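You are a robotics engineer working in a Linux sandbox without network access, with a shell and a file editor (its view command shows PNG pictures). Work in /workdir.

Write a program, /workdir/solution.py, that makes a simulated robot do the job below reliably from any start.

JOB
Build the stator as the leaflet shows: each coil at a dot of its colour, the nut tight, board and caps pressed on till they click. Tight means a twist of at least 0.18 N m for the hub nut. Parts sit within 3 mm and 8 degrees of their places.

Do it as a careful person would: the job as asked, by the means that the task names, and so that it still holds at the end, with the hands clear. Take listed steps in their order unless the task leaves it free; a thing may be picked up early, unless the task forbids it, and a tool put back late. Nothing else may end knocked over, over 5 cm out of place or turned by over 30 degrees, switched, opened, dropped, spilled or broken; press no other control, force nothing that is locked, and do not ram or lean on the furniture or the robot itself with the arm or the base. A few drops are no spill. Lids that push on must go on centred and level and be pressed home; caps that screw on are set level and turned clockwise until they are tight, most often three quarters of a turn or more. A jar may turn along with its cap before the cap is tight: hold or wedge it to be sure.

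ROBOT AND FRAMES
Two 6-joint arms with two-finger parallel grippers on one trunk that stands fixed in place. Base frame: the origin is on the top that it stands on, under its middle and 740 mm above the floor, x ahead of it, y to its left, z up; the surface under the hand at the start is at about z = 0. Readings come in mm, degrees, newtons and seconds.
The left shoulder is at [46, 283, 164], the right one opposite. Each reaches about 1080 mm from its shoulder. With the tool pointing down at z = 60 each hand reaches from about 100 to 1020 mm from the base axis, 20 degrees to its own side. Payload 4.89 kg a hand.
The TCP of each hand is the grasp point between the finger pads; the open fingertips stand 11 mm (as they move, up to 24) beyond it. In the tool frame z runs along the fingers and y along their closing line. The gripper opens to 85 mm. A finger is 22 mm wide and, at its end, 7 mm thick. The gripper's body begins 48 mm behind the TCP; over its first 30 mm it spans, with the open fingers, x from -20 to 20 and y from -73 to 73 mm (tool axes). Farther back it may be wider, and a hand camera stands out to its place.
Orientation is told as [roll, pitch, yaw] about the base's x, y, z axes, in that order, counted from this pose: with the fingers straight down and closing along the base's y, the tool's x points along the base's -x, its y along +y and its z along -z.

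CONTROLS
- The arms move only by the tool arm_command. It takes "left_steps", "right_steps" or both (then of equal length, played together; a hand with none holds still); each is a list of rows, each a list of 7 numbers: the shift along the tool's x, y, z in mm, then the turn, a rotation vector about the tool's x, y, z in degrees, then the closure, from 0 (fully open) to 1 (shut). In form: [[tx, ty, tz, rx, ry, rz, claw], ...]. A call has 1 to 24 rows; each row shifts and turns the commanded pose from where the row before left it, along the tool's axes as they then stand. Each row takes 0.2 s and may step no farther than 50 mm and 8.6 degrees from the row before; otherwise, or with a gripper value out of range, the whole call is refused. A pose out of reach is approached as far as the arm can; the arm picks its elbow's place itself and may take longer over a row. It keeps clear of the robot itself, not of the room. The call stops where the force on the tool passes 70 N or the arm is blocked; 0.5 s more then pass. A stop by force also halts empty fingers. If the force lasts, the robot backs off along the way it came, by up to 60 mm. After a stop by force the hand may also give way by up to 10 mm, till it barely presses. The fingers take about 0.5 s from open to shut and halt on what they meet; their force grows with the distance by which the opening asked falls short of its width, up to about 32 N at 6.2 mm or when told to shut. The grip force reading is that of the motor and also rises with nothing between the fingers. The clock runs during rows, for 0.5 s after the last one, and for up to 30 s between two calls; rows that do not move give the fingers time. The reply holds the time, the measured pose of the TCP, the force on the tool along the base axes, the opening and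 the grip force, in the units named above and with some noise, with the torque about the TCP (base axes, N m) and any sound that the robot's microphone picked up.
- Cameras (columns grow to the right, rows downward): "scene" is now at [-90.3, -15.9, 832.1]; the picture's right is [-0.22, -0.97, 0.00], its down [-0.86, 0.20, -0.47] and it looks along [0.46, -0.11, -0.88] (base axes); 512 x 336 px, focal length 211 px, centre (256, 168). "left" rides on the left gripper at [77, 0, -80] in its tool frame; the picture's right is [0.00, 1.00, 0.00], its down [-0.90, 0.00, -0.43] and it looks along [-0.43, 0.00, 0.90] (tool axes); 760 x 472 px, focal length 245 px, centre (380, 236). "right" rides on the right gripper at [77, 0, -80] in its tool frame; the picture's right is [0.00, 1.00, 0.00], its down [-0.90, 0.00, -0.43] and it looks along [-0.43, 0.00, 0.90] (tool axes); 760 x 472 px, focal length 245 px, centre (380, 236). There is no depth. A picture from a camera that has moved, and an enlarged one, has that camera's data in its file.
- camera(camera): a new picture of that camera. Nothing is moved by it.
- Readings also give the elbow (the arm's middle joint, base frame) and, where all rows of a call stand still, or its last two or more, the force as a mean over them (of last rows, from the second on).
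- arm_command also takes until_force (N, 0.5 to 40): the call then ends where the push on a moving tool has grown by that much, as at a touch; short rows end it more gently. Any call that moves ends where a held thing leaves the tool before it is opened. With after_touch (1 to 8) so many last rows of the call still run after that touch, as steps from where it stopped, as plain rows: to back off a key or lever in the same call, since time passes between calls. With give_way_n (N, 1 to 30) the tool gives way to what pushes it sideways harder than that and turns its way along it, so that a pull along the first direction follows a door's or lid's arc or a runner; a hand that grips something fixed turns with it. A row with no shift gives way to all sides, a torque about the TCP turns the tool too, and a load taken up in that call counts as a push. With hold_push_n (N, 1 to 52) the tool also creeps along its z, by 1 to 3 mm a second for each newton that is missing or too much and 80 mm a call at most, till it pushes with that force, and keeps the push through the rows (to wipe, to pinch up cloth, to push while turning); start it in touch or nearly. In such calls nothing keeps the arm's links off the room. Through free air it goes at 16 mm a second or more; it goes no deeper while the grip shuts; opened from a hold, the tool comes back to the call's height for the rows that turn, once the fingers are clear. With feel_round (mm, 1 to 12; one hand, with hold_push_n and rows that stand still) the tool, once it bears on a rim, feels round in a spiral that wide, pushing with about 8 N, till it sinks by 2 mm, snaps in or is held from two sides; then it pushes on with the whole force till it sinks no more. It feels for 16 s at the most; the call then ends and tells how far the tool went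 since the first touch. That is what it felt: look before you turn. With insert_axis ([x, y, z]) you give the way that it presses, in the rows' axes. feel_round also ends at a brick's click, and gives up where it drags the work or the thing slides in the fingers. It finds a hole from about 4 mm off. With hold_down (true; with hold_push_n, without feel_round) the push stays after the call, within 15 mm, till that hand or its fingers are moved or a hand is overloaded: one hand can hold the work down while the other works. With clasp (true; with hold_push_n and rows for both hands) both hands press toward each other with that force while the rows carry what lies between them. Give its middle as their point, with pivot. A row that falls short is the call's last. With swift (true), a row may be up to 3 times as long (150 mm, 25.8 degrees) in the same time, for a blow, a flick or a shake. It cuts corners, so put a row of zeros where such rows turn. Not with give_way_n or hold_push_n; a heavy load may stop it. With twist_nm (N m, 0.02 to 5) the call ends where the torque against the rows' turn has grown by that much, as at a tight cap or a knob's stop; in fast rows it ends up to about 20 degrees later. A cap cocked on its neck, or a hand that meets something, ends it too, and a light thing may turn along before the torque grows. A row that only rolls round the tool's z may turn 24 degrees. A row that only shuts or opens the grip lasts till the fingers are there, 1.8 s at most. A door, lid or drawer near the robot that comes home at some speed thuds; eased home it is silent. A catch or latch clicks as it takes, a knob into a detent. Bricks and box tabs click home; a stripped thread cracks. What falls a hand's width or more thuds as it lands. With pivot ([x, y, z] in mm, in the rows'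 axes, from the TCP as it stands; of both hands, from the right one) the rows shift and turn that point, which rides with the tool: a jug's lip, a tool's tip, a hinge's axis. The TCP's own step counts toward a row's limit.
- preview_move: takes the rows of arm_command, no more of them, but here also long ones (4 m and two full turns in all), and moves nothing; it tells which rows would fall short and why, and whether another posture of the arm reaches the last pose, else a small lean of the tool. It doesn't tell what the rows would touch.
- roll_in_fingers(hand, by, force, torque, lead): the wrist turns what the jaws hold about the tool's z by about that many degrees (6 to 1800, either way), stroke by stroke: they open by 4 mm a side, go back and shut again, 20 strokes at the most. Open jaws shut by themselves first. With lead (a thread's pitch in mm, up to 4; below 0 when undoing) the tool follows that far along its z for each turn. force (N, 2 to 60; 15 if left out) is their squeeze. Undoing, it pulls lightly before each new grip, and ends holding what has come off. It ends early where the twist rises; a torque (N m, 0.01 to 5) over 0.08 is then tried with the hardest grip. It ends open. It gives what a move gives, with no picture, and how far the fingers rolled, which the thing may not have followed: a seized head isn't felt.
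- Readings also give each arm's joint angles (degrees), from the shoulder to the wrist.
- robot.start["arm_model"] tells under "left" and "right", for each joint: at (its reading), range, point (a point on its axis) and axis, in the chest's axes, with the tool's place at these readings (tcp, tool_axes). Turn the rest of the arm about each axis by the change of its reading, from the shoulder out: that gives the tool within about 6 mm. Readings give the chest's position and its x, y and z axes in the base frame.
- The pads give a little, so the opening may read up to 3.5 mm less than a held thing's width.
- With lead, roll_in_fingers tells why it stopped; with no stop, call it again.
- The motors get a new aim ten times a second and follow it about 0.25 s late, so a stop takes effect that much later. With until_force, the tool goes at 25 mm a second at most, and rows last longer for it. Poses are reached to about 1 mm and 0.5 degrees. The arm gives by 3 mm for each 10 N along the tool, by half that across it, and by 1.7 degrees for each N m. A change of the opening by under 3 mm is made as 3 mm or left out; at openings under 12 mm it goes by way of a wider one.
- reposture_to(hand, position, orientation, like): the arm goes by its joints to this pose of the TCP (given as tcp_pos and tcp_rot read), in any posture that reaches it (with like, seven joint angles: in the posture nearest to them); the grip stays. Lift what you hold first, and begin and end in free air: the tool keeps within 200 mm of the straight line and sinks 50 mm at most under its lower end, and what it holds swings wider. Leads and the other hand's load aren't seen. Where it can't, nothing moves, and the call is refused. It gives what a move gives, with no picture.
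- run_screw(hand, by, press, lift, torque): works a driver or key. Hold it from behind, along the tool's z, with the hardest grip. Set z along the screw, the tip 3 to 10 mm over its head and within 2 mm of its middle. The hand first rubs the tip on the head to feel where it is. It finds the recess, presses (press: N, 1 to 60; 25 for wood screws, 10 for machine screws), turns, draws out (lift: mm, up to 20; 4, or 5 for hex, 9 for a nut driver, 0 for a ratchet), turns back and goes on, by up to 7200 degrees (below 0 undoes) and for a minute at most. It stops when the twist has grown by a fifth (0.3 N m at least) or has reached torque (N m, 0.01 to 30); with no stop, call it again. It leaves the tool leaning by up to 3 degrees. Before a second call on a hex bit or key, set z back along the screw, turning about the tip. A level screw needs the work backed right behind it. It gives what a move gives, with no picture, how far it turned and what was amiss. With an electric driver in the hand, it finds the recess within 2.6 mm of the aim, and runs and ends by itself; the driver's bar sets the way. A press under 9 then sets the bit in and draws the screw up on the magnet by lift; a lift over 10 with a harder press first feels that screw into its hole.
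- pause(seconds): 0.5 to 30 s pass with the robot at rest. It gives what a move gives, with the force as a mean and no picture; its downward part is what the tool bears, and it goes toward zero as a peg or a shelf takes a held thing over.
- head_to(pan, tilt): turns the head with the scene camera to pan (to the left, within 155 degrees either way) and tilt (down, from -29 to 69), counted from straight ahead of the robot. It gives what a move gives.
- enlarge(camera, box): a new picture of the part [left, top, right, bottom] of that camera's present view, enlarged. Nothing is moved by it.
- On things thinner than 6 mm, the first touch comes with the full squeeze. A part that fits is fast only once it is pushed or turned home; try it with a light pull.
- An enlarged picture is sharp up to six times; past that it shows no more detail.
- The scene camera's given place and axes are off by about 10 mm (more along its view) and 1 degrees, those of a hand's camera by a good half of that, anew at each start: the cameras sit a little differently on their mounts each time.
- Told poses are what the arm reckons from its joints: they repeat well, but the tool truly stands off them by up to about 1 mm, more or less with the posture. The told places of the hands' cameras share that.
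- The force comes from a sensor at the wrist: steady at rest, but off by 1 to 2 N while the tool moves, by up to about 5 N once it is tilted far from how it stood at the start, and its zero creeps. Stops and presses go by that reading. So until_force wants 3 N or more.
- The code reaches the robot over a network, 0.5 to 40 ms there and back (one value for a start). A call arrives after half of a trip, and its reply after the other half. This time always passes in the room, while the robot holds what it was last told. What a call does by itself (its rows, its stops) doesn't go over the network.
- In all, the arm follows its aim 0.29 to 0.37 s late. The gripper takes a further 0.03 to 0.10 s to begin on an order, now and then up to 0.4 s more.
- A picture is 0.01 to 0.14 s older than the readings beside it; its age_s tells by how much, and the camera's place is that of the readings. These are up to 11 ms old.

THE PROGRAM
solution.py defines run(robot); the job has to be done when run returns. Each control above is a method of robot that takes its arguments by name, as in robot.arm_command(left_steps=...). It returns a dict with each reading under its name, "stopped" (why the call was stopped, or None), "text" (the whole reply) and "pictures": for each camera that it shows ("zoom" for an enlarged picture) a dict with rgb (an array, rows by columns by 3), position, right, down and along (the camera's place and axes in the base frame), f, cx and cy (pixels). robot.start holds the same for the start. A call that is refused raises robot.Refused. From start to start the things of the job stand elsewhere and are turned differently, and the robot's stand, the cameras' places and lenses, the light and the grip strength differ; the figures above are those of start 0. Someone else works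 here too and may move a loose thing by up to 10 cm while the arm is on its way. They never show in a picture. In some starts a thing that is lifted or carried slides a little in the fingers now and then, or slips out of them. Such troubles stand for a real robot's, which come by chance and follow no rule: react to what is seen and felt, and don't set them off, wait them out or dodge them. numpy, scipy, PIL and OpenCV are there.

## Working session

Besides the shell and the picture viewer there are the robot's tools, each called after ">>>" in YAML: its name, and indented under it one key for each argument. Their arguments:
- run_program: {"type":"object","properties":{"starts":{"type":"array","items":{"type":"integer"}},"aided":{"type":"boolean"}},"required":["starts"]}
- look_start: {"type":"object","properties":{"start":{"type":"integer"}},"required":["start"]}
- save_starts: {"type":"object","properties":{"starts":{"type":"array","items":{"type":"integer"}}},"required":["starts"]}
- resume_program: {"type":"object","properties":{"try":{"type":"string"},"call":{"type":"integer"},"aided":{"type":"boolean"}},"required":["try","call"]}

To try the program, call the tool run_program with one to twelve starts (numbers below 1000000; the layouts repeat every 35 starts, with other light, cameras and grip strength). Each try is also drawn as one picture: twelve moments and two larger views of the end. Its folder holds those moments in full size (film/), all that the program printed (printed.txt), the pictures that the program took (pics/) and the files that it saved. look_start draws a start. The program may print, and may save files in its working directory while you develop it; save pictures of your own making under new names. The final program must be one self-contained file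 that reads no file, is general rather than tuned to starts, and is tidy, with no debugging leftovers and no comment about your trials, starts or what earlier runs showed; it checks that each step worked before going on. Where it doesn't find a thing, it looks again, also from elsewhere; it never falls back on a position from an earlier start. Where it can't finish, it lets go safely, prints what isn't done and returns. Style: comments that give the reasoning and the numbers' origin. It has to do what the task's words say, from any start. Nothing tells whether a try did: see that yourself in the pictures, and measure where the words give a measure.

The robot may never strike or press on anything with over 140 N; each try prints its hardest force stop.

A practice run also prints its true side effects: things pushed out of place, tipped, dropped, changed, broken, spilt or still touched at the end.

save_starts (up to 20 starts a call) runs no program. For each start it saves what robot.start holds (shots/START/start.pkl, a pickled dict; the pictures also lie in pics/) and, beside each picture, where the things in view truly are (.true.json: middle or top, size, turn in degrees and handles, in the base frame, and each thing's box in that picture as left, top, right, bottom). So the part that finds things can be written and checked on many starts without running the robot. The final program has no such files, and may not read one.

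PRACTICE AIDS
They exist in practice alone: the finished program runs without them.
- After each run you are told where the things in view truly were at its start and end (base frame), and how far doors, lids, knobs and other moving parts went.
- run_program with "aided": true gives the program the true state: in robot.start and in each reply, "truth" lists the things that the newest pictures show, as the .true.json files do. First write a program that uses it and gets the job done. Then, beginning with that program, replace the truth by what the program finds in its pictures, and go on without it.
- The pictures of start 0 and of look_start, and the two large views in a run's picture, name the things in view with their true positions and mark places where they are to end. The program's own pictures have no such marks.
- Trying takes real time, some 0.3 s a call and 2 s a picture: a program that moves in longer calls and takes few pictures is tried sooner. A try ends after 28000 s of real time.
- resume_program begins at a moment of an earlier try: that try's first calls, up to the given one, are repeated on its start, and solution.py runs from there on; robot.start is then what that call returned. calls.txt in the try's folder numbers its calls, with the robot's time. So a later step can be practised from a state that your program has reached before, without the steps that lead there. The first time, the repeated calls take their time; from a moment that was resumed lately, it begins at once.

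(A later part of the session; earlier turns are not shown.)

```bash
cd /workdir && cat src/40_body.py src/50_room.py src/60_arm.py
```

```text
# ---------------------------------------------------------------------------------------------
# The robot's body
# ---------------------------------------------------------------------------------------------

SIDES = {"left": 1, "right": -1}
UPPER_ARM, FOREARM, WRIST_OFFSET, WRIST, HAND = 425, 392, 134, 100, 242     # from arm_model
# arm_model's ranges less a few degrees, and less the stretched elbow and the straight wrist,
# where the joints could not follow the rows.
JOINT_RANGES = np.array([(-167, 167), (-92, 109), (15, 161), (-63, 270), (25, 155), (-171, 171)])

# The links as capsules, sized to where preview_move says that the robot would meet itself:
# base, shoulder, upper arm, elbow, forearm, three wrist links, camera, box, knuckles, fingers.
LINK_RADII = np.array([62, 63, 60, 61, 40, 54, 49, 39, 13, 21, 16, 12, 12])
HAND_LINKS = np.array([[(0, 0, -262), (0, 0, -110)], [(50, 0, -115), (87, 0, -100)],
                       [(-42, 0, -95), (-42, 0, -112)], [(0, -61, -70), (0, 61, -70)],
                       [(0, 67, -40), (0, 47, 0)], [(0, -67, -40), (0, -47, 0)]])
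OWN_PAIRS = np.array([(outer, inner) for outer in range(5, 13) for inner in range(3)]
                     + [(outer, 4) for outer in range(8, 13)]).T
LINK_MARGIN = 22                        # what the robot itself keeps between two links
MAST = np.array([[(-4, 0, 105), (-186, 0, 800)], [(0, 0, 0), (0, 0, 5)]])      # pole and base
MAST_RADII = np.array([22, 63])


def shoulder(side):
    return np.array([60, 420 * side, 164.0])


def arm_plane(side, bearing):
    """The level directions along and across the plane that an arm bends in."""
    ahead = np.column_stack([np.cos(bearing), np.sin(bearing), np.zeros_like(bearing)])
    return ahead, side * np.cross(ahead, Z)


def forward(side, joints):
    """For rows of six joint angles: the tool's poses and the two ends of each link."""
    q = np.radians(np.atleast_2d(joints)).T[:, :, None]
    ahead, across = arm_plane(side, -side * q[0, :, 0])

    def leaning(angle):
        return ahead * np.sin(angle) + Z * np.cos(angle)

    root = shoulder(side) + 0 * ahead
    elbow = root + UPPER_ARM * leaning(q[1])
    first = elbow + FOREARM * leaning(q[1] + q[2])
    second = first + WRIST_OFFSET * across
    swivel = leaning(q[1] + q[2] - q[3] + np.pi / 2)
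    z = across * np.cos(q[4]) + leaning(q[1] + q[2] - q[3] + np.pi) * np.sin(q[4])
    x = -swivel * np.cos(q[5]) + side * np.cross(z, swivel) * np.sin(q[5])
    poses = np.tile(np.eye(4), (len(x), 1, 1))
    poses[:, :3] = np.stack([x, np.cross(z, x), z, second + WRIST * swivel + HAND * z], 2)
    arm = [(root * [1, 1, 0], root + 20 * Z), (root + 38 * across, root + 149 * across),
           (root + 138 * across, elbow + 138 * across), (elbow + 7 * across, elbow + 159 * across),
           (elbow + 7 * across, first + 7 * across), (first - 13 * across, first + 127 * across),
           (second - 10 * swivel, second + 110 * swivel)]
    hand = carry(poses, HAND_LINKS.reshape(-1, 3)).reshape(len(x), *HAND_LINKS.shape)
    return poses, np.concatenate([np.transpose(arm, (2, 0, 1, 3)), hand], 1)


def backward(side, poses):
    """The joint angles for tool poses, in the posture that the arms start in (elbow up, wrist
    unflipped); NaN where there are none."""
    poses = np.reshape(poses, (-1, 4, 4))
    x, z = poses[:, :3, 0], poses[:, :3, 2]
    wrist = poses[:, :3, 3] - HAND * z - shoulder(side)
    with np.errstate(invalid="ignore"):
        bearing = (np.arctan2(wrist[:, 1], wrist[:, 0])
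                   + side * np.arcsin(WRIST_OFFSET / np.hypot(wrist[:, 0], wrist[:, 1])))
        ahead, across = arm_plane(side, bearing)
        lean = np.arctan2((z * ahead).sum(1), z[:, 2]) - np.pi / 2
        swivel = ahead * np.sin(lean)[:, None] + Z * np.cos(lean)[:, None]
        out, up = ((wrist - WRIST * swivel) * ahead).sum(1), (wrist - WRIST * swivel)[:, 2]
        bend = np.arccos((out ** 2 + up ** 2 - UPPER_ARM ** 2 - FOREARM ** 2)
                         / (2 * UPPER_ARM * FOREARM))
        lift = np.arctan2(out, up) - np.arctan2(FOREARM * np.sin(bend),
                                                UPPER_ARM + FOREARM * np.cos(bend))
        joints = np.column_stack([
            -side * bearing, lift, bend, lift + bend + np.pi / 2 - lean,
            np.arccos((z * across).sum(1)),
            np.arctan2(side * (x * np.cross(z, swivel)).sum(1), -(x * swivel).sum(1))])
        lowest = JOINT_RANGES.mean(1) - 180
        return (np.degrees(joints) - lowest) % 360 + lowest


def carry(poses, points):
    """The same points under each of many poses."""
    return points @ poses[:, :3, :3].transpose(0, 2, 1) + poses[:, None, :3, 3]


def segment_gaps(first, second):
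    """The distances between line segments, each given by its two ends."""
    def dot(a, b):
        return np.einsum("...i,...i->...", a, b)

    u, v = first[..., 1, :] - first[..., 0, :], second[..., 1, :] - second[..., 0, :]
    w = first[..., 0, :] - second[..., 0, :]
    uu, uv, vv, uw, vw = dot(u, u), dot(u, v), dot(v, v), dot(u, w), dot(v, w)
    s = np.clip((uv * vw - vv * uw) / (uu * vv - uv * uv + 1e-6), 0, 1)
    t = np.clip((uv * s + vw) / vv, 0, 1)
    s = np.clip((uv * t - uw) / uu, 0, 1)
    return np.linalg.norm(w + s[..., None] * u - t[..., None] * v, axis=-1)


def body_clearance(side, joints, links, other_links):
    """For each posture, the room left between the arm and the rest of the robot; below 0 the
    robot would not go there."""
    outer, inner = OWN_PAIRS
    own = (segment_gaps(links[:, outer], links[:, inner])
           - LINK_RADII[outer] - LINK_RADII[inner] - LINK_MARGIN)
    fixed = np.concatenate([MAST, other_links])
    radii = np.r_[MAST_RADII, LINK_RADII + LINK_MARGIN]
    rest = segment_gaps(links[:, 1:, None], fixed) - LINK_RADII[1:, None] - radii
    # Over its own shoulder, the smallest step of the wrist would swing the arm round.
    ahead = arm_plane(side, np.radians(-side * joints[:, 0]))[0]
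    out = ((links[:, 7, 0] - shoulder(side)) * ahead).sum(1)
    allowed = ((joints >= JOINT_RANGES[:, 0]) & (joints <= JOINT_RANGES[:, 1])).all(1) & (out > 80)
    return np.where(allowed, np.minimum(own.min(1), rest.min((1, 2))), -np.inf)


@functools.lru_cache
def hand_points(opening):
    """Points on the edges of fingers, knuckles, palm, camera and the box opposite to it."""
    blocks = [box(*ranges) * [1, side, 1] for ranges in finger_boxes(opening) for side in (1, -1)]
    fingers = Shape([("hand", block) for block in blocks]).points[::3]
    body = Shape([("hand", box((-20, 20), (-73, 73), (-80, -48))),
                  ("hand", lathe([(38, -130), (38, -76)], sides=8)),
                  ("hand", box((58, 104), (-24, 24), (-122, -74))),
                  ("hand", box((-58, -30), (-22, 22), (-124, -80)))]).points[::8]
    return np.vstack([fingers, body])


# ---------------------------------------------------------------------------------------------
# The room, as a map of heights, and ways through it
# ---------------------------------------------------------------------------------------------

MAP_CELL, MAP_CORNER, MAP_SIZE = 1.5, np.array([-800, -1200]), (1320, 1600)
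UNKNOWN = 300           # taken as the height of all unseen; the leaflet, at 265, is the tallest
LOOSE = 55              # the top of a coil in its tray; loose things may turn up anywhere
HEADROOM = 15           # kept under hand and load while travelling


def map_cells(points, cell=MAP_CELL):
    return (np.asarray(points)[..., :2] - MAP_CORNER) / cell


def map_values(image, points):
    """The values of a map, of any cell size, under the points."""
    cells = map_cells(points, MAP_CELL * MAP_SIZE[0] / len(image)).astype(int)
    return image[np.clip(cells[..., 0], 0, image.shape[0] - 1),
                 np.clip(cells[..., 1], 0, image.shape[1] - 1)]


def paint(heights, corners):
    """Raises the map under a convex piece to that piece's top."""
    cells = np.clip(map_cells(corners).astype(np.int32), 0, np.subtract(MAP_SIZE, 1))
    low, high = cells.min(0), cells.max(0) + 1
    patch = heights[low[0]:high[0], low[1]:high[1]]
    outline = cv2.convexHull((cells - low)[:, ::-1].astype(np.int32))
    np.maximum(patch, cv2.fillConvexPoly(np.zeros_like(patch), outline, round(corners[:, 2].max())),
               out=patch)


def disc(radius):
    return cv2.getStructuringElement(cv2.MORPH_ELLIPSE, (2 * radius + 1, 2 * radius + 1))


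class Terrain:
    """The ground with things on it. The maps differ in how far the things are widened: by 1.5 mm
    for the fingers at work, 6 for comfort, 18 for travelling and 72 for the axes of the links."""

    def __init__(self, ground, things):
        heights = ground.copy()
        for shape, pose in things:
            for corners in shape.pieces:
                paint(heights, apply(pose, corners))
        self.tight = cv2.dilate(heights, disc(1))
        coarse = cv2.dilate(heights, np.ones((4, 4), np.uint8), anchor=(0, 0))[::4, ::4].copy()
        self.roomy, self.wide, self.widest = (cv2.dilate(coarse, disc(size)) for size in (1, 3, 12))
        self.travelled = np.maximum(self.wide, LOOSE)

    @staticmethod
    def headroom(heights, points):
        """The least height of each set of points above a map."""
        return (points[..., 2] - map_values(heights, points)).min(-1)

    def tightness(self, poses, opening):
        """A cost for the hand's nearness to things at each pose; infinite where it would touch."""
        points = carry(poses, hand_points(round(opening)))
        return sum(np.where(self.headroom(heights, points) < 1, cost, 0)
                   for heights, cost in ((self.tight, np.inf), (self.roomy, 3), (self.wide, 1)))

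    def link_headroom(self, links):
        ends = links[:, 2:7, :, None]
        spines = ends[:, :, 0] + np.linspace(0, 1, 7)[:, None] * (ends[:, :, 1] - ends[:, :, 0])
        return (self.headroom(self.widest, spines) - LINK_RADII[2:7]).min(1)


class Space:
    """Where one arm can be, with what it holds, while the other stands still."""

    def __init__(self, side, terrain, other_links, outline, loaded=False):
        self.side, self.terrain, self.other_links = side, terrain, other_links
        self.outline, self.loaded = outline, loaded

    def clearance(self, joints):
        """The room between the arm and the robot's body or, for its links, the terrain."""
        reached = np.isfinite(joints).all(1)
        links = forward(self.side, joints[reached])[1]
        room = np.full(len(joints), -np.inf)
        room[reached] = np.minimum(body_clearance(self.side, joints[reached], links, self.other_links),
                                   self.terrain.link_headroom(links) + 10)
        return room

    def headroom(self, poses):
        return self.terrain.headroom(self.terrain.travelled, carry(poses, self.outline))

    def lifts(self, poses):
        """How far each pose must go straight up before the hand may travel sideways."""
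        return np.maximum(HEADROOM + 2 - self.headroom(poses), 0)

    def column_clearance(self, poses):
        """The least clearance at each pose and on the way up from it."""
        lifts, room = self.lifts(poses), np.full(len(poses), np.inf)
        for share in (0, 0.5, 1):
            raised = poses.copy()
            raised[:, 2, 3] += share * lifts
            room = np.minimum(room, self.clearance(backward(self.side, raised)))
        return room

    def free(self, joints, margin):
        poses = forward(self.side, joints)[0]
        allowed = (self.clearance(joints) >= margin) & (self.headroom(poses) >= HEADROOM)
        if self.loaded:                 # a part that slips out should land where it can be fetched
            allowed &= map_values(self.terrain.wide, poses[:, :3, 3]) < UNKNOWN
        return allowed

    def route(self, start, end, margin):
        """Joint angles for the corners of a free way between two poses, or None. It is the
        shortest way through a set of stops whose legs all prove free; the set grows at need."""
        weights = np.array([1, 1, 1, 0.5, 0.5, 0.25])    # the wrist joints move least of the arm
        stops = backward(self.side, [shift(Z * lift) @ pose for lift in (0, 25, 70, 150, 280)
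                                     for pose in (start, end)])
        margin = min(margin, self.clearance(stops[:2]).min() - 1)
        if not np.isfinite(margin):
            return None
        usable = np.isfinite(stops).all(1)
        usable[2:][usable[2:]] = self.free(stops[2:][usable[2:]], margin)
        stops, verdicts, dice = stops[usable], {}, np.random.default_rng(0)

        def leg_is_free(leg):
            if leg not in verdicts:
                a, b = stops[list(leg)]
                count = int(np.abs((b - a) * weights).sum() / 1.2) + 3
                verdicts[leg] = self.free(np.linspace(a, b, count)[1:-1], margin).all()
            return verdicts[leg]

        for spread in (10, 20, 30, 40, 50, 50):
            lengths = np.linalg.norm((stops[:, None] - stops) * weights, axis=2) + 3
            while True:
                for (a, b), is_free in verdicts.items():
                    if not is_free:
                        lengths[a, b] = lengths[b, a] = 0
                before = csgraph.dijkstra(lengths, indices=1, return_predecessors=True)[1]
                if before[0] < 0:
                    break
                way = [0]
                while way[-1] != 1:
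                    way.append(before[way[-1]])
                if all(leg_is_free(tuple(sorted(leg))) for leg in zip(way, way[1:])):
                    return stops[way]
            mixes = stops[0] + dice.uniform(0, 1, (120, 6)) * (stops[1] - stops[0])
            noise = dice.normal(0, spread, mixes.shape)
            noise[:, 3] = noise[:, 1] + noise[:, 2] + noise[:, 3] / 2       # keeps the tool down
            stops = np.vstack([stops, (mixes + noise)[self.free(mixes + noise, margin)][:30]])
        return None


# ---------------------------------------------------------------------------------------------
# One arm with its gripper and camera
# ---------------------------------------------------------------------------------------------

FULL_OPENING = 85
CAMERA_PLACE = np.array([76.0, 0, -80])         # in the tool's frame
ROW_SHIFT, ROW_TURN = 40, 7.5                   # a little under the limits of a row
GIVE = 0.3                                      # mm that the arm yields to each newton along the tool


def straight(start, end, step=ROW_SHIFT):
    """Evenly spaced poses from start (left out) to end."""
    six = difference(start, end)
    count = int(np.ceil(max(np.linalg.norm(six[:3]) / step, np.linalg.norm(six[3:]) / ROW_TURN, 1)))
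    return [start @ nudge(six * (k + 1) / count) for k in range(count)]


class Arm:
    """Rows add to the pose last commanded, not to the pose reached, so that pose is kept as aim.
    The arm may end up to 1 mm short of its aim, but only along the way that it last went."""

    def __init__(self, robot, name):
        self.robot, self.name, self.side = robot, name, SIDES[name]
        self.read(robot.start)
        self.aim, self.opening_asked = self.pose, FULL_OPENING
        self.first_picture = robot.start["pictures"][name]
        self.gains = white_balance(self.first_picture["rgb"])
        self.mount = inverse(self.pose) @ told_camera(self.first_picture)
        self.camera_error = np.eye(4)           # the true camera in the frame of the told one
        self.hold, self.heard = None, ""

    def read(self, reply):
        angles = Rotation.from_euler("xyz", reply[f"{self.name}_tcp_rot"], degrees=True)
        self.pose = make_pose(angles.as_matrix(), reply[f"{self.name}_tcp_pos"]) @ DOWN
        self.opening = reply[f"{self.name}_gripper_width"]
        self.force = np.array(reply[f"{self.name}_contact_force"], float)
        self.joints = np.delete(reply[f"{self.name}_joint angles"], 2)      # a fixed place-holder

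    @property
    def links(self):
        return forward(self.side, self.joints)[1][0]

    def call(self, control, **arguments):
        try:
            reply = getattr(self.robot, control)(**arguments)
        except self.robot.Refused as refusal:
            raise Trouble(f"{control} was refused: {refusal}") from refusal
        self.read(reply)
        self.heard += str(reply.get("heard") or "")
        return reply

    def follow(self, poses, **options):
        """Plays one row for each pose. Gives the last reply, which tells of a stop."""
        claw = float(np.clip(1 - self.opening_asked / FULL_OPENING, 0, 1))
        for first in range(0, len(poses), 24):
            chunk = [self.aim] + poses[first:first + 24]
            rows = [[*difference(a, b).tolist(), claw] for a, b in zip(chunk, chunk[1:])]
            reply = self.call("arm_command", **{f"{self.name}_steps": rows}, **options)
            self.aim = chunk[-1]
            distance, angle = apart(self.pose, self.aim)
            # Half a degree of doubt about the aim grows to 8 mm over a long way.
            if reply["stopped"] or distance > 2.5 or angle > 1.5:
                self.aim = self.pose
            if "hold_push_n" in options and not reply["stopped"]:
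                self.aim = self.pose @ shift(Z * GIVE * max(-self.force @ self.pose[:3, 2], 0))
            if self.hold and self.opening < self.hold.grip.width - 4.5:
                name, self.hold = self.hold.kind.name, None
                raise Lost(f"the {name} has left the fingers", self.pose[:3, 3])
            if reply["stopped"]:
                break
            if (distance > 15 or angle > 4) and not options:
                raise Trouble(f"the {self.name} arm ended {distance:.0f} mm short of its aim")
        return reply

    def move(self, poses):
        """Goes through free air; two still rows let the arm settle for a picture."""
        reply = self.follow(poses + poses[-1:] * 2)
        if reply["stopped"]:
            raise Trouble(f"the {self.name} arm was stopped: {reply['stopped']}")

    def rise(self, height, step=12):
        """After a move straight up or down, the pose read is the aim, to 0.15 mm sideways."""
        self.move(straight(self.aim, shift(Z * height) @ self.aim, step))
        self.aim = self.pose

    def settle_on(self, goal):
        """Comes onto a nearby pose from just above, till it is met to 0.25 mm sideways."""
        for _ in range(3):
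            over = shift(Z * 4) @ goal
            self.move(straight(self.aim, over, 12) + [over, goal])
            self.aim = self.pose
            if np.linalg.norm((self.pose - goal)[:2, 3]) < 0.25 and apart(self.pose, goal)[1] < 0.3:
                return

    def lower(self, z, step, force=5):
        """Goes straight down to height z, or till it touches. Tells whether it touched."""
        goal = shift(Z * (z - self.aim[2, 3])) @ self.aim
        return bool(self.follow(straight(self.aim, goal, step), until_force=force)["stopped"])

    def push(self, force):
        """Pushes along the tool for a moment, and eases off again."""
        self.follow([self.aim] * 8, hold_push_n=force)
        self.follow(straight(self.aim, self.pose, 4))

    def set_opening(self, opening):
        self.opening_asked = opening
        return self.follow([self.aim] * 2)

    def travel(self, goal, space):
        """Goes straight up till it is clear of things, across by a free way, and straight down."""
        ends = np.array([self.aim, goal])
        start, end = (shift(Z * lift) @ pose for lift, pose in zip(space.lifts(ends), ends))
        for margin in (20, 3):
            corners = space.route(start, end, margin)
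            if corners is not None:
                break
        else:
            raise Trouble(f"the {self.name} arm has no free way to {goal[:3, 3].round()}")
        # The arm follows 0.3 s late and would cut corners, so it stands still at each of them.
        poses = straight(self.aim, start, 15) + [start]
        for a, b in zip(corners, corners[1:]):
            fine = forward(self.side, np.linspace(a, b, 21))[0]
            pace = np.max([apart(*pair) for pair in zip(fine, fine[1:])], axis=0) * 20
            count = int(np.ceil(max(pace[0] / ROW_SHIFT, pace[1] / ROW_TURN, np.abs(b - a).max() / 8, 1)))
            leg = list(forward(self.side, np.linspace(a, b, count + 1)[1:])[0])
            poses += leg + leg[-1:] * 2
        self.move(poses + straight(end, goal, 20))

    def look(self, target=None, size=None):
        """A picture that spans size mm, top to bottom, around a target; else the whole view."""
        if target is None:
            picture = self.robot.camera(camera=self.name)["pictures"][self.name]
        else:
            wide = self.first_picture
            height, width = wide["rgb"].shape[:2]
            x, y, z = apply(inverse(self.pose @ self.mount @ self.camera_error), target)
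            share = np.clip(wide["f"] * size / z / height, 1 / 6, 1)    # sharp up to six times
            half = np.array([width, height]) * share / 2
            centre = np.clip(np.array([x, y]) * wide["f"] / z + [wide["cx"], wide["cy"]],
                             half, [width, height] - half)
            frame = np.r_[centre - half, centre + half].round().astype(int).tolist()
            picture = self.robot.enlarge(camera=self.name, box=frame)["pictures"]["zoom"]
        return View(picture, self.gains, self.camera_error, [(finger_shape(self.opening), self.pose)])
```

```bash
cd /workdir && cat src/70_workplace.py
```

```text
# ---------------------------------------------------------------------------------------------
# The workplace: what is known of it, and moving and looking in it
# ---------------------------------------------------------------------------------------------

# The idle arm points back and outward, hand 420 mm up: its shoulder then leaves the most room.
PARKED = np.array([-150.0, -10, 88, 78, 90, 0])
SIGHT = unit(np.array([-0.12, 0, 1]))   # in the tool's frame: a line of sight clear of the fingers


class Workplace:
    def __init__(self, robot):
        self.robot = robot
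        self.arms = [Arm(robot, name) for name in SIDES]
        self.ground = np.full(MAP_SIZE, UNKNOWN, np.int16)
        for side in SIDES.values():
            self.lower_ground(shoulder(side), 290)
        self.hub = self.leaflet = None
        self.fixtures = [(MAST_FOOT, np.eye(4))]
        self.trays, self.spots = [], []         # spots are places of bare bench
        self.loose, self.seated = [], {}        # the parts that lie about; the part in each seat
        self.setbacks = []                      # (arm, pose) where a hand had a trouble
        self.felt_home = set()                  # the seats whose part was felt or heard to go home

    def lower_ground(self, place, radius):
        """Notes that nothing there is taller than a coil in its tray."""
        cv2.circle(self.ground, map_cells(place)[::-1].astype(int), int(radius / MAP_CELL), LOOSE, -1)

    def things(self, without=None):
        """(shape, pose) of all that is known, but for the trays."""
        return self.fixtures + [part.thing for part in [*self.loose, *self.seated.values()]
                                if part is not without]

    def terrain(self, without=None):
        return Terrain(self.ground, self.things(without) + [(TRAY, tray) for tray in self.trays])

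    def floor_at(self, place):
        return TRAY_FLOOR * any((np.abs(apply(inverse(tray), place)) < TRAY.corners.max(0))[:2].all()
                                for tray in self.trays)

    def other(self, arm):
        return self.arms[arm is self.arms[0]]

    def space(self, arm, terrain, opening=FULL_OPENING, hold=None, other_links=None):
        """The room of an arm, by default with the other one parked."""
        outline = hand_points(round(opening))[::3]
        if hold:
            outline = np.vstack([outline, apply(hold.pose, hold.kind.shape.points[::8])])
        if other_links is None:
            other_links = forward(-arm.side, PARKED)[1][0]
        return Space(arm.side, terrain, other_links, outline, loaded=bool(hold))

    def is_parked(self, arm):
        return np.abs(arm.joints - PARKED).max() < 3

    def park(self, arm):
        if not self.is_parked(arm):
            arm.travel(forward(arm.side, PARKED)[0][0],
                       self.space(arm, self.terrain(), arm.opening, other_links=self.other(arm).links))

    def go(self, arm, goal):
        self.park(self.other(arm))
        opening = arm.opening if arm.hold else arm.opening_asked
        try:
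            arm.travel(goal, self.space(arm, self.terrain(), opening, arm.hold))
        except Trouble as trouble:
            if not isinstance(trouble, Lost):
                self.setbacks.append((arm, goal))
            raise

    def effort(self, arm, poses, space):
        """What it costs to take the tool to each pose: 1 for each 100 degrees of the joints, 1 for
        each 10 mm that the clearance is under 25 mm, 6 for each setback at about that pose;
        infinite where it cannot go."""
        room = space.column_clearance(poses)
        costs = np.abs(backward(arm.side, poses) - arm.joints) @ [1, 1, 1, 0.5, 0.5, 0.3] / 100
        for pose in (pose for other, pose in self.setbacks if other is arm):
            gaps = poses - pose
            costs += 6 * ((np.hypot(*gaps[:, :2, 3].T) < 30) & (np.abs(gaps[:, :3, :3]).max((1, 2)) < 0.4))
        return np.where(room > 3, costs + np.maximum(25 - room, 0) / 10, np.inf)

    def viewpoints(self, target, distance, arms):
        """(arm, pose) for looks at a place from about that distance, the easiest first."""
        terrain, options = self.terrain(), []
        stances = list(itertools.product((0, -20, 20, -40), range(0, 360, 30)))
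        axes = [turn(Z * yaw) @ turn(Y * lean) @ DOWN for lean, yaw in stances]
        poses = np.array([shift(target) @ each @ shift(-CAMERA_PLACE - SIGHT * distance) for each in axes])
        for arm in arms:
            space = self.space(arm, terrain)
            poses = np.array([shift(Z * lift) @ pose for lift, pose in zip(space.lifts(poses), poses)])
            for (lean, _), pose, cost in zip(stances, poses, self.effort(arm, poses, space)):
                if np.isfinite(cost):
                    sight = np.array([apply(pose, CAMERA_PLACE), target])
                    own = forward(arm.side, backward(arm.side, pose))[1][0, :5]
                    gaps = segment_gaps(sight, np.concatenate([own, space.other_links, MAST]))
                    gap = (gaps - np.r_[LINK_RADII[:5], LINK_RADII, MAST_RADII]).min()
                    rise = abs(np.linalg.norm(sight[0] - sight[1]) / distance - 1)
                    options.append((cost + abs(lean) / 15 + 6 * rise + max(30 - gap, 0) / 6, arm, pose))
        return [option[1:] for option in sorted(options, key=lambda option: option[0])]

    def look(self, arm, target=None, size=None):
        """A hand's picture, less what shows the robot."""
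        links = zip([*arm.links[:7], *self.other(arm).links, *MAST], [*LINK_RADII[:7], *LINK_RADII, *MAST_RADII])
        return arm.look(target, size).without(capsules=links)

    def go_and_look(self, target, distance, size, arms=None, skip=0):
        """Takes a hand to a viewpoint, leaving out the first few, and gives its picture."""
        for arm, pose in self.viewpoints(target, distance, arms or self.arms)[skip:skip + 3]:
            try:
                self.go(arm, pose)
            except Trouble as trouble:
                print(trouble)
                continue
            return self.look(arm, target, size)
        raise Trouble(f"no hand can look at {np.round(target)}")

    def find_hub(self):
        """The head's picture tells where to look; a hand's camera must then see the twelve dots."""
        head = self.robot.start["pictures"]["scene"]
        view = View(head, white_balance(head["rgb"]))
        guess = guess_hub(view, view.on_level(view.centre, 50), 450)
        for skip, around in enumerate([None, (350, 0), (350, 300), (350, -300), (150, 0)]):
            if around is not None:
                target = np.array([*around, 0.0])
                guess = guess_hub(self.go_and_look(target, 500, 800), target, 300)
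            view = self.go_and_look(guess[:3, 3] + 73 * Z, 350, 220, skip=skip)
            ring = find_dots(view, guess, 45, range(0, 180, 5))
            if ring is not None:
                return shift([*ring[:2, 3], 0]) @ turn(Z * heading(ring[:3, 0]))
        raise Trouble("the hub was not found")

    def calibrate_camera(self, arm):
        """Turns the hand over the hub: low above its middle, and high to either side of it. Gives
        the close and the wide pictures."""
        space, close, wide, rings = self.space(arm, self.terrain()), [], [], []
        for share, offset in zip(np.linspace(0, 1, 5), [(0, 0, 0), (0, 110, -150), (0, 0, 0), (0, -110, -150), (0, 0, 0)]):
            poses = np.array([shift(self.hub[:3, 3] + Z * 155) @ spin @ DOWN @ shift(offset) for spin in spins(15)])
            poses = poses[(space.column_clearance(poses) > 10) & (space.lifts(poses) < 40)]
            if len(poses) == 0:
                continue
            poses = poses[np.argsort(backward(arm.side, poses)[:, 5])]
            pose = poses[round(share * (len(poses) - 1))]
            self.go(arm, shift(Z * space.lifts(pose[None])) @ pose)
            view = arm.look(self.hub[:3, 3] + 73 * Z, 120)
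            ring = find_dots(view, self.hub, 20, (-3, 0, 3))
            if ring is not None:
                close.append(view)
                rings.append(ring)
            wide.append(self.look(arm))
        if len(rings) < 4:
            raise Trouble(f"the {arm.name} camera does not show the hub's dots")
        arm.camera_error, self.hub, miss = calibrate(close, rings)
        log(arm.name, difference(np.eye(4), arm.camera_error), self.hub[:2, 3], heading(self.hub[:3, 0]), miss)
        if miss > 0.5:
            raise Trouble(f"the {arm.name} camera's pictures of the hub disagree by {miss:.1f} mm")
        for view in close + wide:
            view.camera = view.told @ arm.camera_error
        return close, wide

    def set_up(self):
        """Finds the fixed things and calibrates the cameras."""
        self.hub = self.find_hub()
        self.lower_ground(self.hub[:3, 3], 180)         # the leaflet is farther off than this
        self.fixtures.append((HUB, self.hub))
        close, wide = [], []
        for arm in sorted(self.arms, key=self.is_parked):
            more = self.calibrate_camera(arm)
            close, wide = close + more[0], wide + more[1]
        self.hub = face_key(close, self.hub)
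        self.leaflet, score = find_leaflet([view.without(self.fixtures) for view in wide], self.hub)
        log("leaflet", self.leaflet[:2, 3], heading(self.leaflet[:3, 0]), score, "key", heading(self.hub[:3, 0]))
        if score < 0.45:
            raise Trouble("the leaflet was not found")
        self.fixtures[1:] = [(HUB, self.hub), (LEAFLET, self.leaflet)]
        # The station's bench is 1400 mm long; what lies beyond it and behind the rail stays unknown.
        bench = map_cells(apply(self.leaflet, box((-800, RAIL), (-700, 700), (0, 0))))
        cv2.fillConvexPoly(self.ground, cv2.convexHull(bench[:, ::-1].astype(np.int32)), 0)

    def tiles(self, sweep):
        """Places whose pictures together cover the bench; each sweep has them elsewhere."""
        busy = min(self.arms, key=self.is_parked)
        columns = sorted(np.array([-480, -160, 160, 480]) + (0, 110, -110)[sweep % 3],
                         key=lambda y: np.linalg.norm(apply(self.leaflet, [0, y, 0]) - shoulder(busy.side)))
        return [apply(self.leaflet, [x - 60 * (sweep % 3), y, 0]) for number, y in enumerate(columns)
                for x in (-380, -140, 100)[::(-1) ** number] if x < 0 or abs(y) > LEAFLET_HALF]

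    def sweep(self, places, skip):
        """Pictures of those places that a hand can look at, less what shows known things."""
        for place in places:
            try:
                yield self.go_and_look(place, 440, 400, skip=skip).without(self.things())
            except Trouble as trouble:
                print(trouble)

    def missing(self):
        """The kind of each part that is still needed and whose place is not known."""
        kinds = [seat.kind for seat in SEATS if seat not in self.seated]
        for part in self.loose:
            kinds.remove(part.kind)
        return kinds

    def sightings(self, view, any_way):
        """The parts in a picture; those behind the rail belong to other stations."""
        kinds = {seat.kind for seat in SEATS if seat not in self.seated}
        return [sighting for sighting in spot_parts(view, kinds, self.floor_at, any_way)
                if map_values(self.ground, sighting[2].pose[:3, 3]) == 0]

    def survey(self):
        """Finds the trays, the bare bench and the parts anew."""
        self.loose, self.trays = [], []
        views = list(self.sweep(self.tiles(0), 0))
        places, chart = chart_bench(views, self.hub[:3, 3])
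        self.trays = find_trays(places, chart)
        bare = (cv2.erode(cv2.blur(chart, (5, 5)), disc(12)) > 0.3) & (map_values(self.ground, places) == 0)
        self.spots = places[::10, ::10][bare[::10, ::10]] * [1, 1, 0]
        sightings = [sighting for view in views for sighting in self.sightings(view, False)]
        self.loose = best_sightings(sightings, self.missing())
        log("trays", [(tray[:2, 3], heading(tray[:3, 0])) for tray in self.trays], len(self.spots))
        log("parts", [(s[2].kind.name, s[2].pose[:2, 3].round(), round(s[1], 2)) for s in sightings if s[2] in self.loose])

    def search(self, near):
        """Looks for the missing parts: first at a place, then all over the bench, from ever new sides."""
        wanted, known, sightings = self.missing(), self.loose, []
        for number in range(4):
            places = sorted(self.tiles(number), key=lambda place: np.linalg.norm(place - near))
            for view in self.sweep([near * [1, 1, 0], *places] if number else [near * [1, 1, 0]], 3 * number):
                sightings += self.sightings(view, True)
                found = best_sightings(sightings, wanted)
                log("search", [(s[2].kind.name, s[2].pose[:3, 3].round(), round(s[1], 2)) for s in sightings if s[2] in found])
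                if sum(score > 0.25 for _, score, part in sightings if part in found) == len(wanted):
                    self.loose = known + found
                    return
        self.loose = known + best_sightings(sightings, wanted)

    def forget(self, place, radius):
        self.loose = [part for part in self.loose if np.linalg.norm((part.pose[:3, 3] - place)[:2]) > radius]
```

```bash
cd /workdir && cat src/80_builder.py
```

```text
# ---------------------------------------------------------------------------------------------
# Choosing grips, and putting the parts in
# ---------------------------------------------------------------------------------------------

LEANS = (0, -15, 15, -25, 25, -35, 35, -45, 45)     # of the tool, when a part is put down
ASIDES = (0, -4, 4, -8, 8)              # off the pads' middle, to keep a finger's corner clear
STEEPEST = np.cos(np.radians(56))       # a hand that leans more would meet the bench
HOME = 1.5                              # how far above its seat a part may seem once it is home


@dataclass(eq=False)
class Plan:
    """Which hand takes which part how, and in what pose it then puts it on the bench; with no
    such end it takes the part to its seat."""
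    cost: float
    arm: Arm
    part: Part
    hold: Hold
    end: np.ndarray = None

    @property
    def tool(self):
        return self.part.pose @ inverse(self.hold.pose)


def cheapest(plans, count, alike):
    """The cheapest feasible plans, no two of them alike."""
    chosen = []
    for plan in sorted(plans, key=lambda plan: plan.cost):
        if len(chosen) < count and np.isfinite(plan.cost) and not any(alike(plan, other) for other in chosen):
            chosen.append(plan)
    return chosen


class Builder(Workplace):
    def base(self, seat):
        """The shape and the last known pose of what a seat is measured from."""
        if seat.on_plate:
            return next(part.thing for part in self.seated.values() if part.kind is TERMINAL_PLATE)
        return DOT_RING, self.hub

    def hand_costs(self, arm, poses, terrain, opening):
        costs = terrain.tightness(poses, opening)
        fits = np.isfinite(costs)
        if fits.any():
            costs[fits] += self.effort(arm, poses[fits], self.space(arm, terrain, opening))
        return costs

    def picks(self, part, grips, terrain, leans=(0,), asides=(0,)):
        """Plans, as yet without an end, for the best ways to take a part with these grips."""
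        up = part.pose[2, :3]
        floor = (part.kind.shape.corners @ up).min() + 1.8
        holds, flaws = [], []
        for grip, lean in itertools.product(grips, leans):
            axes = part.pose @ grip.frame @ turn(Y * lean)
            for aside in asides if abs(axes[2, 1]) < 0.5 and axes[2, 2] > STEEPEST else ():
                tool, cover = grip.tool(lean, aside, up, floor)
                if cover > 0.3:
                    holds.append(Hold(part.kind, grip, inverse(tool)))
                    flaws.append(2 * (1 - cover) + 8 * abs(axes[2, 1]) + abs(aside) / 16)
        plans = []
        for arm, gape in itertools.product(self.arms, {hold.grip.gape for hold in holds}):
            chosen = [number for number, hold in enumerate(holds) if hold.grip.gape == gape]
            tools = np.array([part.pose @ inverse(holds[number].pose) for number in chosen])
            plans += [Plan(cost + flaws[number], arm, part, holds[number])
                      for number, cost in zip(chosen, self.hand_costs(arm, tools, terrain, gape))]
        return cheapest(plans, 12, lambda a, b: a.arm is b.arm and a.hold.grip.gape == b.hold.grip.gape
                        and np.abs(a.tool - b.tool)[:3, :3].max() < 0.12)

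    def end_costs(self, arm, hold, ends, terrain):
        """What it costs to put a held part in each of these poses."""
        tools = ends @ inverse(hold.pose)
        costs = np.where(-tools[:, 2, 2] > STEEPEST, 0, np.inf)
        fits = np.isfinite(costs)
        if fits.any():
            costs[fits] += self.hand_costs(arm, tools[fits], terrain, hold.grip.release)
        return costs

    def best_seating(self, arm, hold, seat, terrain):
        """The least cost of putting a held part in its seat, and the part's pose there."""
        ends = self.base(seat)[1] @ seat.place @ np.array(seat.kind.likenesses)
        costs = self.end_costs(arm, hold, ends, terrain)
        if seat.kind is HUB_NUT:        # the wrist needs room for its strokes
            costs += np.nan_to_num(np.abs(backward(arm.side, ends @ inverse(hold.pose))[:, 5])) / 30
        return costs.min(), ends[costs.argmin()]

    def open_spots(self, near, terrain):
        """Free spots of the bench where a hand can work at ease: the nearest, and a few farther off."""
        spots = self.spots[map_values(terrain.widest, self.spots) == 0]
        spots = spots[np.argsort(np.linalg.norm(spots - near, axis=1))]
        spots = np.vstack([spots[:12], spots[12:150:6]])
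        tools = np.array([shift(spot + 30 * Z) @ spin @ DOWN for spot in spots for spin in spins(90)])
        rooms = [self.space(arm, terrain).column_clearance(tools.reshape(-1, 4, 4)) for arm in self.arms]
        return spots[(np.max(rooms, axis=0).reshape(-1, 4) > 25).sum(1) >= 3][:20]

    def relays(self, pick, spots, terrain):
        """The plan completed in each of twelve headings, by the best spot to put the part on."""
        if len(spots) == 0:
            return []
        standing = pick.hold.kind.standing(inverse(pick.hold.grip.frame))
        ends = np.array([[shift(spot) @ spin @ standing for spot in spots] for spin in spins(30)])
        costs = (self.end_costs(pick.arm, pick.hold, ends.reshape(-1, 4, 4), terrain).reshape(12, -1)
                 + np.linalg.norm(spots - pick.part.pose[:3, 3], axis=1) / 150)
        return [replace(pick, cost=pick.cost + row.min(), end=poses[row.argmin()])
                for row, poses in zip(costs, ends)]

    def first_step(self, part, seat, stops, terrain):
        """The first step of a way to the seat with so many stops on the bench, or None. At its
        last stop the part is stood upright; the stops before move or turn it till that is possible."""
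        kind = part.kind
        if stops == 0:
            grips = [grip for grip in kind.grips if grip.assembles and (part.pose @ grip.frame)[2, 2] > 0.95]
            plans = self.picks(part, grips, terrain)
            for plan in plans:
                plan.cost += self.best_seating(plan.arm, plan.hold, seat, terrain)[0]
            return next(iter(cheapest(plans, 1, None)), None)
        grips = [grip for grip in kind.grips if grip.rights == (stops == 1)]
        picks = self.picks(part, grips, terrain, LEANS, ASIDES)
        spots = self.open_spots(part.pose[:3, 3], terrain) if picks else []
        plans = cheapest([plan for pick in picks for plan in self.relays(pick, spots, terrain)], 8,
                         lambda a, b: np.less(kind.gap(a.end, b.end), (100, 40)).all())
        return next((plan for plan in plans
                     if self.first_step(Part(kind, plan.end), seat, stops - 1, terrain)), None)

    def plan(self, parts, seat):
        """The first step of the shortest and easiest way to take one of these parts to the seat."""
        for stops in range(4):
            plans = [self.first_step(part, seat, stops, self.terrain(without=part)) for part in parts]
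            if any(plans):
                return min(filter(None, plans), key=lambda plan: plan.cost)
        raise Doubt(f"no hand can take the {seat.kind.name} to its seat", parts[0])

    def above(self, arm, tool, least=0.0):
        """The lowest pose over tool, and at least that far over it, where the hand may travel."""
        space = self.space(arm, self.terrain(), arm.opening if arm.hold else arm.opening_asked, arm.hold)
        return shift(Z * max(space.lifts(tool[None])[0], least)) @ tool

    def look_again(self, arm, part):
        """Corrects a part's pose from just above it; it may have been moved in the meantime."""
        kind, middle = part.kind, apply(part.pose, part.kind.shape.corners).mean(0)
        view = self.look(arm, middle, 2 * kind.shape.radius + 40).behind(self.things(without=part))
        score, pose = recognise(view, kind, middle, self.floor_at(middle), kind.rests, 14)
        log("look", kind.name, round(score, 2), pose[:3, 3], difference(part.pose, pose), picture=(view, kind.shape, pose))
        if score < 0.25:
            raise Doubt(f"the {kind.name} is not at {middle.round()}", part)
        part.pose = pose

    def approach(self, seat):
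        """Takes a hand over a part for this seat, and gives the plan for it."""
        plan = self.plan([part for part in self.loose if part.kind is seat.kind], seat)
        for _ in range(5):
            arm = plan.arm
            arm.opening_asked = plan.hold.grip.gape
            self.go(arm, self.above(arm, plan.tool, 50))
            self.look_again(arm, plan.part)
            plan = self.plan([plan.part], seat)
            distance, angle = apart(arm.pose, self.above(arm, plan.tool, 50))
            if plan.arm is arm and plan.hold.grip.gape == arm.opening_asked and distance < 20 and angle < 20:
                return plan
        raise Doubt(f"the {seat.kind.name} seems to lie differently at each look", plan.part)

    def pick(self, plan):
        arm, grip, place = plan.arm, plan.hold.grip, plan.part.pose[:3, 3]
        arm.settle_on(self.above(arm, plan.tool, 50))
        if arm.lower(plan.tool[2, 3], 4) and arm.pose[2, 3] > plan.tool[2, 3] + 2:
            raise Lost(f"the fingers met something on the way to the {plan.part.kind.name}", place)
        arm.follow([arm.aim] * 2)
        arm.set_opening(grip.width - 7)         # the full squeeze
        log("grip", arm.name, arm.opening, difference(plan.tool, arm.pose), arm.force)
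        if not -3.5 < arm.opening - grip.width < 1.5:
            raise Lost(f"the fingers shut to {arm.opening:.0f} mm on the {plan.part.kind.name}", place)
        self.loose.remove(plan.part)
        # The pads centre the part between them; otherwise it stays where it was seen.
        offset = difference(plan.tool, arm.pose)[:3] * [1, 0, 1]
        arm.hold = Hold(plan.hold.kind, grip, shift(-offset) @ plan.hold.pose)

    def check_hold(self, arm):
        hold = arm.hold
        middle = apply(arm.pose @ hold.pose, hold.kind.shape.corners).mean(0)
        view = arm.look(middle, 2.2 * hold.kind.shape.radius)
        pose, share = see_hold(view, hold, arm.pose)
        log("hold", round(share, 2), pose[:3, 3] - hold.pose[:3, 3], difference(np.eye(4), pose @ inverse(hold.pose))[3:], picture=(view, hold.kind.shape, arm.pose @ pose))
        if share > 0.3:
            hold.pose = pose

    def measure_base(self, arm, seat):
        """The pose of hub or plate as this hand sees it from here. The arm's own error differs from
        posture to posture, and the plate has some play."""
        shape, pose = self.base(seat)
        others = [thing for thing in self.things() if thing[1] is not pose or thing[0] is HUB]
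        if arm.hold:
            others.append((arm.hold.kind.shape, arm.pose @ arm.hold.pose))
        view = self.look(arm, apply(pose, shape.corners).mean(0), 110).behind(others)
        pose, share = fit_edges([view], shape, pose, [1.5, 1.5, 0.7, 0.3, 0.3, 2], widest=2.2)
        log("base", round(share, 2), pose[:3, 3], difference(self.base(seat)[1], pose), picture=(view, shape, pose))
        if share < 0.4:
            raise Trouble(f"the place for the {seat.name} is not in sight")
        return pose

    def withdraw(self, arm):
        """Rises slowly, straight up, till the hand is clear."""
        top = self.above(arm, arm.pose, np.clip(200 - arm.pose[2, 3], 0, 50))
        way = np.array(straight(arm.pose, top, 5))
        reached = np.isfinite(self.space(arm, self.terrain()).clearance(backward(arm.side, way)))
        arm.rise(np.cumprod(reached).mean() * (top - arm.pose)[2, 3], 6)

    def let_go(self, arm):
        opening, arm.hold = arm.hold.grip.release, None
        arm.set_opening(opening)

    def put_down(self, arm, end):
        """Stands the held part on the bench."""
        kind = arm.hold.kind
        self.go(arm, self.above(arm, end @ inverse(arm.hold.pose)))
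        self.check_hold(arm)
        tool = end @ inverse(arm.hold.pose)
        arm.settle_on(self.above(arm, tool))
        arm.lower(tool[2, 3] + 6, 4) or arm.lower(tool[2, 3] - 3, 1, force=3)
        log("down", arm.pose[2, 3] - tool[2, 3], arm.force)
        if arm.pose[2, 3] > tool[2, 3] + 4:
            raise Trouble(f"something is in the way at {end[:3, 3].round()}")
        self.let_go(arm)
        self.loose.append(Part(kind, end))
        self.withdraw(arm)

    def line_up(self, arm, seat):
        """Brings the held part right over its seat. Gives the part's pose in that seat."""
        terrain = self.terrain()
        cost, end = self.best_seating(arm, arm.hold, seat, terrain)
        if not np.isfinite(cost):
            raise Trouble(f"the {seat.name} cannot be put in as it is held")
        place = inverse(self.base(seat)[1]) @ end
        stance = self.above(arm, end @ inverse(arm.hold.pose))
        if seat.kind is TERMINAL_PLATE:         # right under it, the dots would be hidden
            stances = np.array([self.above(arm, stance @ shift(polar(90, angle))) for angle in range(90, 271, 30)])
            stance = stances[(self.hand_costs(arm, stances, terrain, arm.opening) + stances[:, 2, 3] / 20
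                              + np.abs(np.linspace(-1, 1, 7))).argmin()]
        self.go(arm, stance)
        self.check_hold(arm)
        end = self.measure_base(arm, seat) @ place
        arm.settle_on(self.above(arm, end @ inverse(arm.hold.pose)))
        return end

    def feel_down(self, arm, seat, z):
        """Lowers the tool toward height z till the part rests on its seat or its catch. Where it
        lands on a rim instead, the hand feels round for the way in."""
        for _ in range(3):
            arm.lower(z - 3, 2)
            log("touch", arm.pose[2, 3] - z, arm.force, arm.heard)
            if arm.pose[2, 3] < z + seat.catch + HOME:
                return
            reply = arm.follow([arm.aim] * 3, hold_push_n=8, feel_round=3)
            log("felt", arm.pose[2, 3] - z, arm.force)
        raise Trouble(f"the {seat.name} stops {arm.pose[2, 3] - z:.0f} mm above its seat")

    def press(self, arm, seat, z):
        """Pushes harder and harder till it clicks; such fits take up to 45 N."""
        for push in (20, 35, 50):
            if "snap" not in arm.heard:
                arm.push(push)
                log("press", push, arm.pose[2, 3] - z, arm.force, arm.heard)
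        if "snap" not in arm.heard:
            raise Trouble(f"the {seat.name} did not click")

    def tighten(self, arm, z):
        """Runs the nut down its thread, about six turns of 2 mm, and tightens it with some margin."""
        for _ in range(5):
            reply = arm.call("roll_in_fingers", hand=arm.name, by=1800, force=25, torque=0.3, lead=2)
            arm.aim, arm.opening_asked = arm.pose, arm.opening
            log("roll", arm.pose[2, 3] - z, reply["stopped"], reply.get("fingers rolled"), arm.opening)
            if reply["stopped"]:
                break
        if "torque asked" not in str(reply["stopped"]) or arm.pose[2, 3] > z + 4:
            arm.hold = None             # the rolling ends with the fingers open
            raise Lost("the nut has not come tight on the spacer", arm.pose[:3, 3])

    def see_seated(self, view, seat, ends):
        """The part that a picture shows in about one of these poses; None if it is not there."""
        shape, view = seat.kind.shape, view.behind(self.things())
        starts = itertools.product(ends, spins(10, 60) if seat.kind is HUB_NUT else AS_IS,
                                   [polar(0, 0)] + [polar(1.2, angle) for angle in (0, 120, 240)])
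        fits = [(*fit_edges([view], shape, shift(aside) @ end @ spin, [1, 1, 1, 1, 1, 4]), end)
                for end, spin, aside in starts]
        pose, share, end = max(fits, key=lambda fit: fit[1])
        log("confirm", round(share, 2), difference(end, pose), picture=(view, shape, pose))
        return Part(seat.kind, pose) if share > 0.45 and apart(end, pose)[0] < 3 else None

    def drive_home(self, arm, seat, end):
        """Takes the held part from right over its seat into it, lets go and checks by eye."""
        z, arm.heard = (end @ inverse(arm.hold.pose))[2, 3], ""
        self.feel_down(arm, seat, z)
        if seat.kind is HUB_NUT:
            self.tighten(arm, z)
        elif seat.catch:
            self.press(arm, seat, z)
        self.felt_home.add(seat)
        self.let_go(arm)
        self.withdraw(arm)
        shape = seat.kind.shape
        part = self.see_seated(self.look(arm, apply(end, shape.corners).mean(0), 2.4 * shape.radius), seat, [end])
        if part is None:
            raise Lost(f"the {seat.name} is not seen in its seat", end[:3, 3])
        self.seated[seat] = part

    def check_seat(self, seat):
        """A part that went missing near its seat may well be in it, or lie on its catch."""
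        home = self.base(seat)[1] @ seat.place
        rises = [0] if seat in self.felt_home else np.arange(0, seat.catch + 1, 2)
        for skip in (0, 5):
            view = self.go_and_look(home[:3, 3], 200, 2.4 * seat.kind.shape.radius + seat.catch, skip=skip)
            part = self.see_seated(view, seat, [shift(Z * rise) @ home for rise in rises])
            if part is None:
                continue
            if seat in self.felt_home or not seat.catch:
                self.seated[seat] = part
            else:
                self.loose.append(part)
            return
        self.felt_home.discard(seat)

    def back_off(self):
        """Takes the hands clear after a trouble; one that holds no known part opens first."""
        for arm in self.arms:
            if not self.is_parked(arm):
                if arm.hold is None and arm.opening_asked < arm.opening - 2:
                    arm.set_opening(arm.opening + 8)
                self.withdraw(arm)

    def put_aside(self, arm):
        terrain = self.terrain()
        held = Plan(0, arm, Part(arm.hold.kind, arm.pose @ arm.hold.pose), arm.hold)
        plans = cheapest(self.relays(held, self.open_spots(arm.pose[:3, 3], terrain), terrain), 1, None)
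        if not plans:
            raise Trouble(f"there is no room to put the {arm.hold.kind.name} down")
        self.put_down(arm, plans[0].end)

    def take(self, seat):
        """Picks up a part for this seat. One that cannot go there yet is put down elsewhere."""
        plan = self.approach(seat)
        try:
            self.pick(plan)
        except Trouble:
            self.setbacks.append((plan.arm, plan.tool))
            raise
        home = self.base(seat)[1] @ seat.place
        if plan.end is not None:
            self.put_down(plan.arm, plan.end)
        elif apart(home, plan.part.pose)[0] < seat.catch + 3:       # already on its stud or thread
            self.drive_home(plan.arm, seat, shift(Z * (home - plan.part.pose)[2, 3]) @ plan.part.pose)

    def fill(self, seat):
        """Gets a part into its seat. After a trouble it goes on from what it then finds; a part
        that twice will not go in is put down and taken anew."""
        near, tries, troubled = self.hub[:3, 3], 0, False
        for _ in range(24):
            try:
                if troubled:
                    troubled = False
                    self.back_off()
                arm = next((arm for arm in self.arms if arm.hold), None)
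                if arm is None and seat.kind in self.missing() and np.hypot(*(near - self.hub[:3, 3])[:2]) < 120:
                    self.check_seat(seat)
                if seat in self.seated:
                    return
                if arm is None:
                    if self.missing():
                        self.search(near)
                    if not any(part.kind is seat.kind for part in self.loose):
                        raise Trouble(f"the {seat.kind.name} was not found")
                    tries = 0
                    self.take(seat)
                elif tries < 2:
                    tries += 1
                    self.drive_home(arm, seat, self.line_up(arm, seat))
                else:
                    self.put_aside(arm)
            except Trouble as trouble:
                print(trouble)
                log("trouble", fatal=True)
                if "was not found" in str(trouble):
                    break
                troubled = True
                if isinstance(trouble, Lost):
                    near = trouble.place
                    self.forget(near, 120)
        if seat not in self.seated:
            raise Trouble(f"the {seat.name} could not be put in")

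    def leave(self):
        """Puts down what is still held and takes both hands well away."""
        steps = [self.back_off] + [functools.partial(self.put_aside, arm) for arm in self.arms if arm.hold]
        for step in steps + [functools.partial(self.park, arm) for arm in self.arms]:
            try:
                step()
            except Trouble as trouble:
                print(trouble)


def run(robot):
    builder = Builder(robot)
    try:
        builder.set_up()
        builder.survey()
        for seat in SEATS:
            builder.fill(seat)
    except Trouble as trouble:
        print(f"Stopped: {trouble}")
    builder.leave()
    undone = [seat.name for seat in SEATS if seat not in builder.seated]
    print("Not done: " + ", ".join(undone) if undone else "The stator is built.")
```

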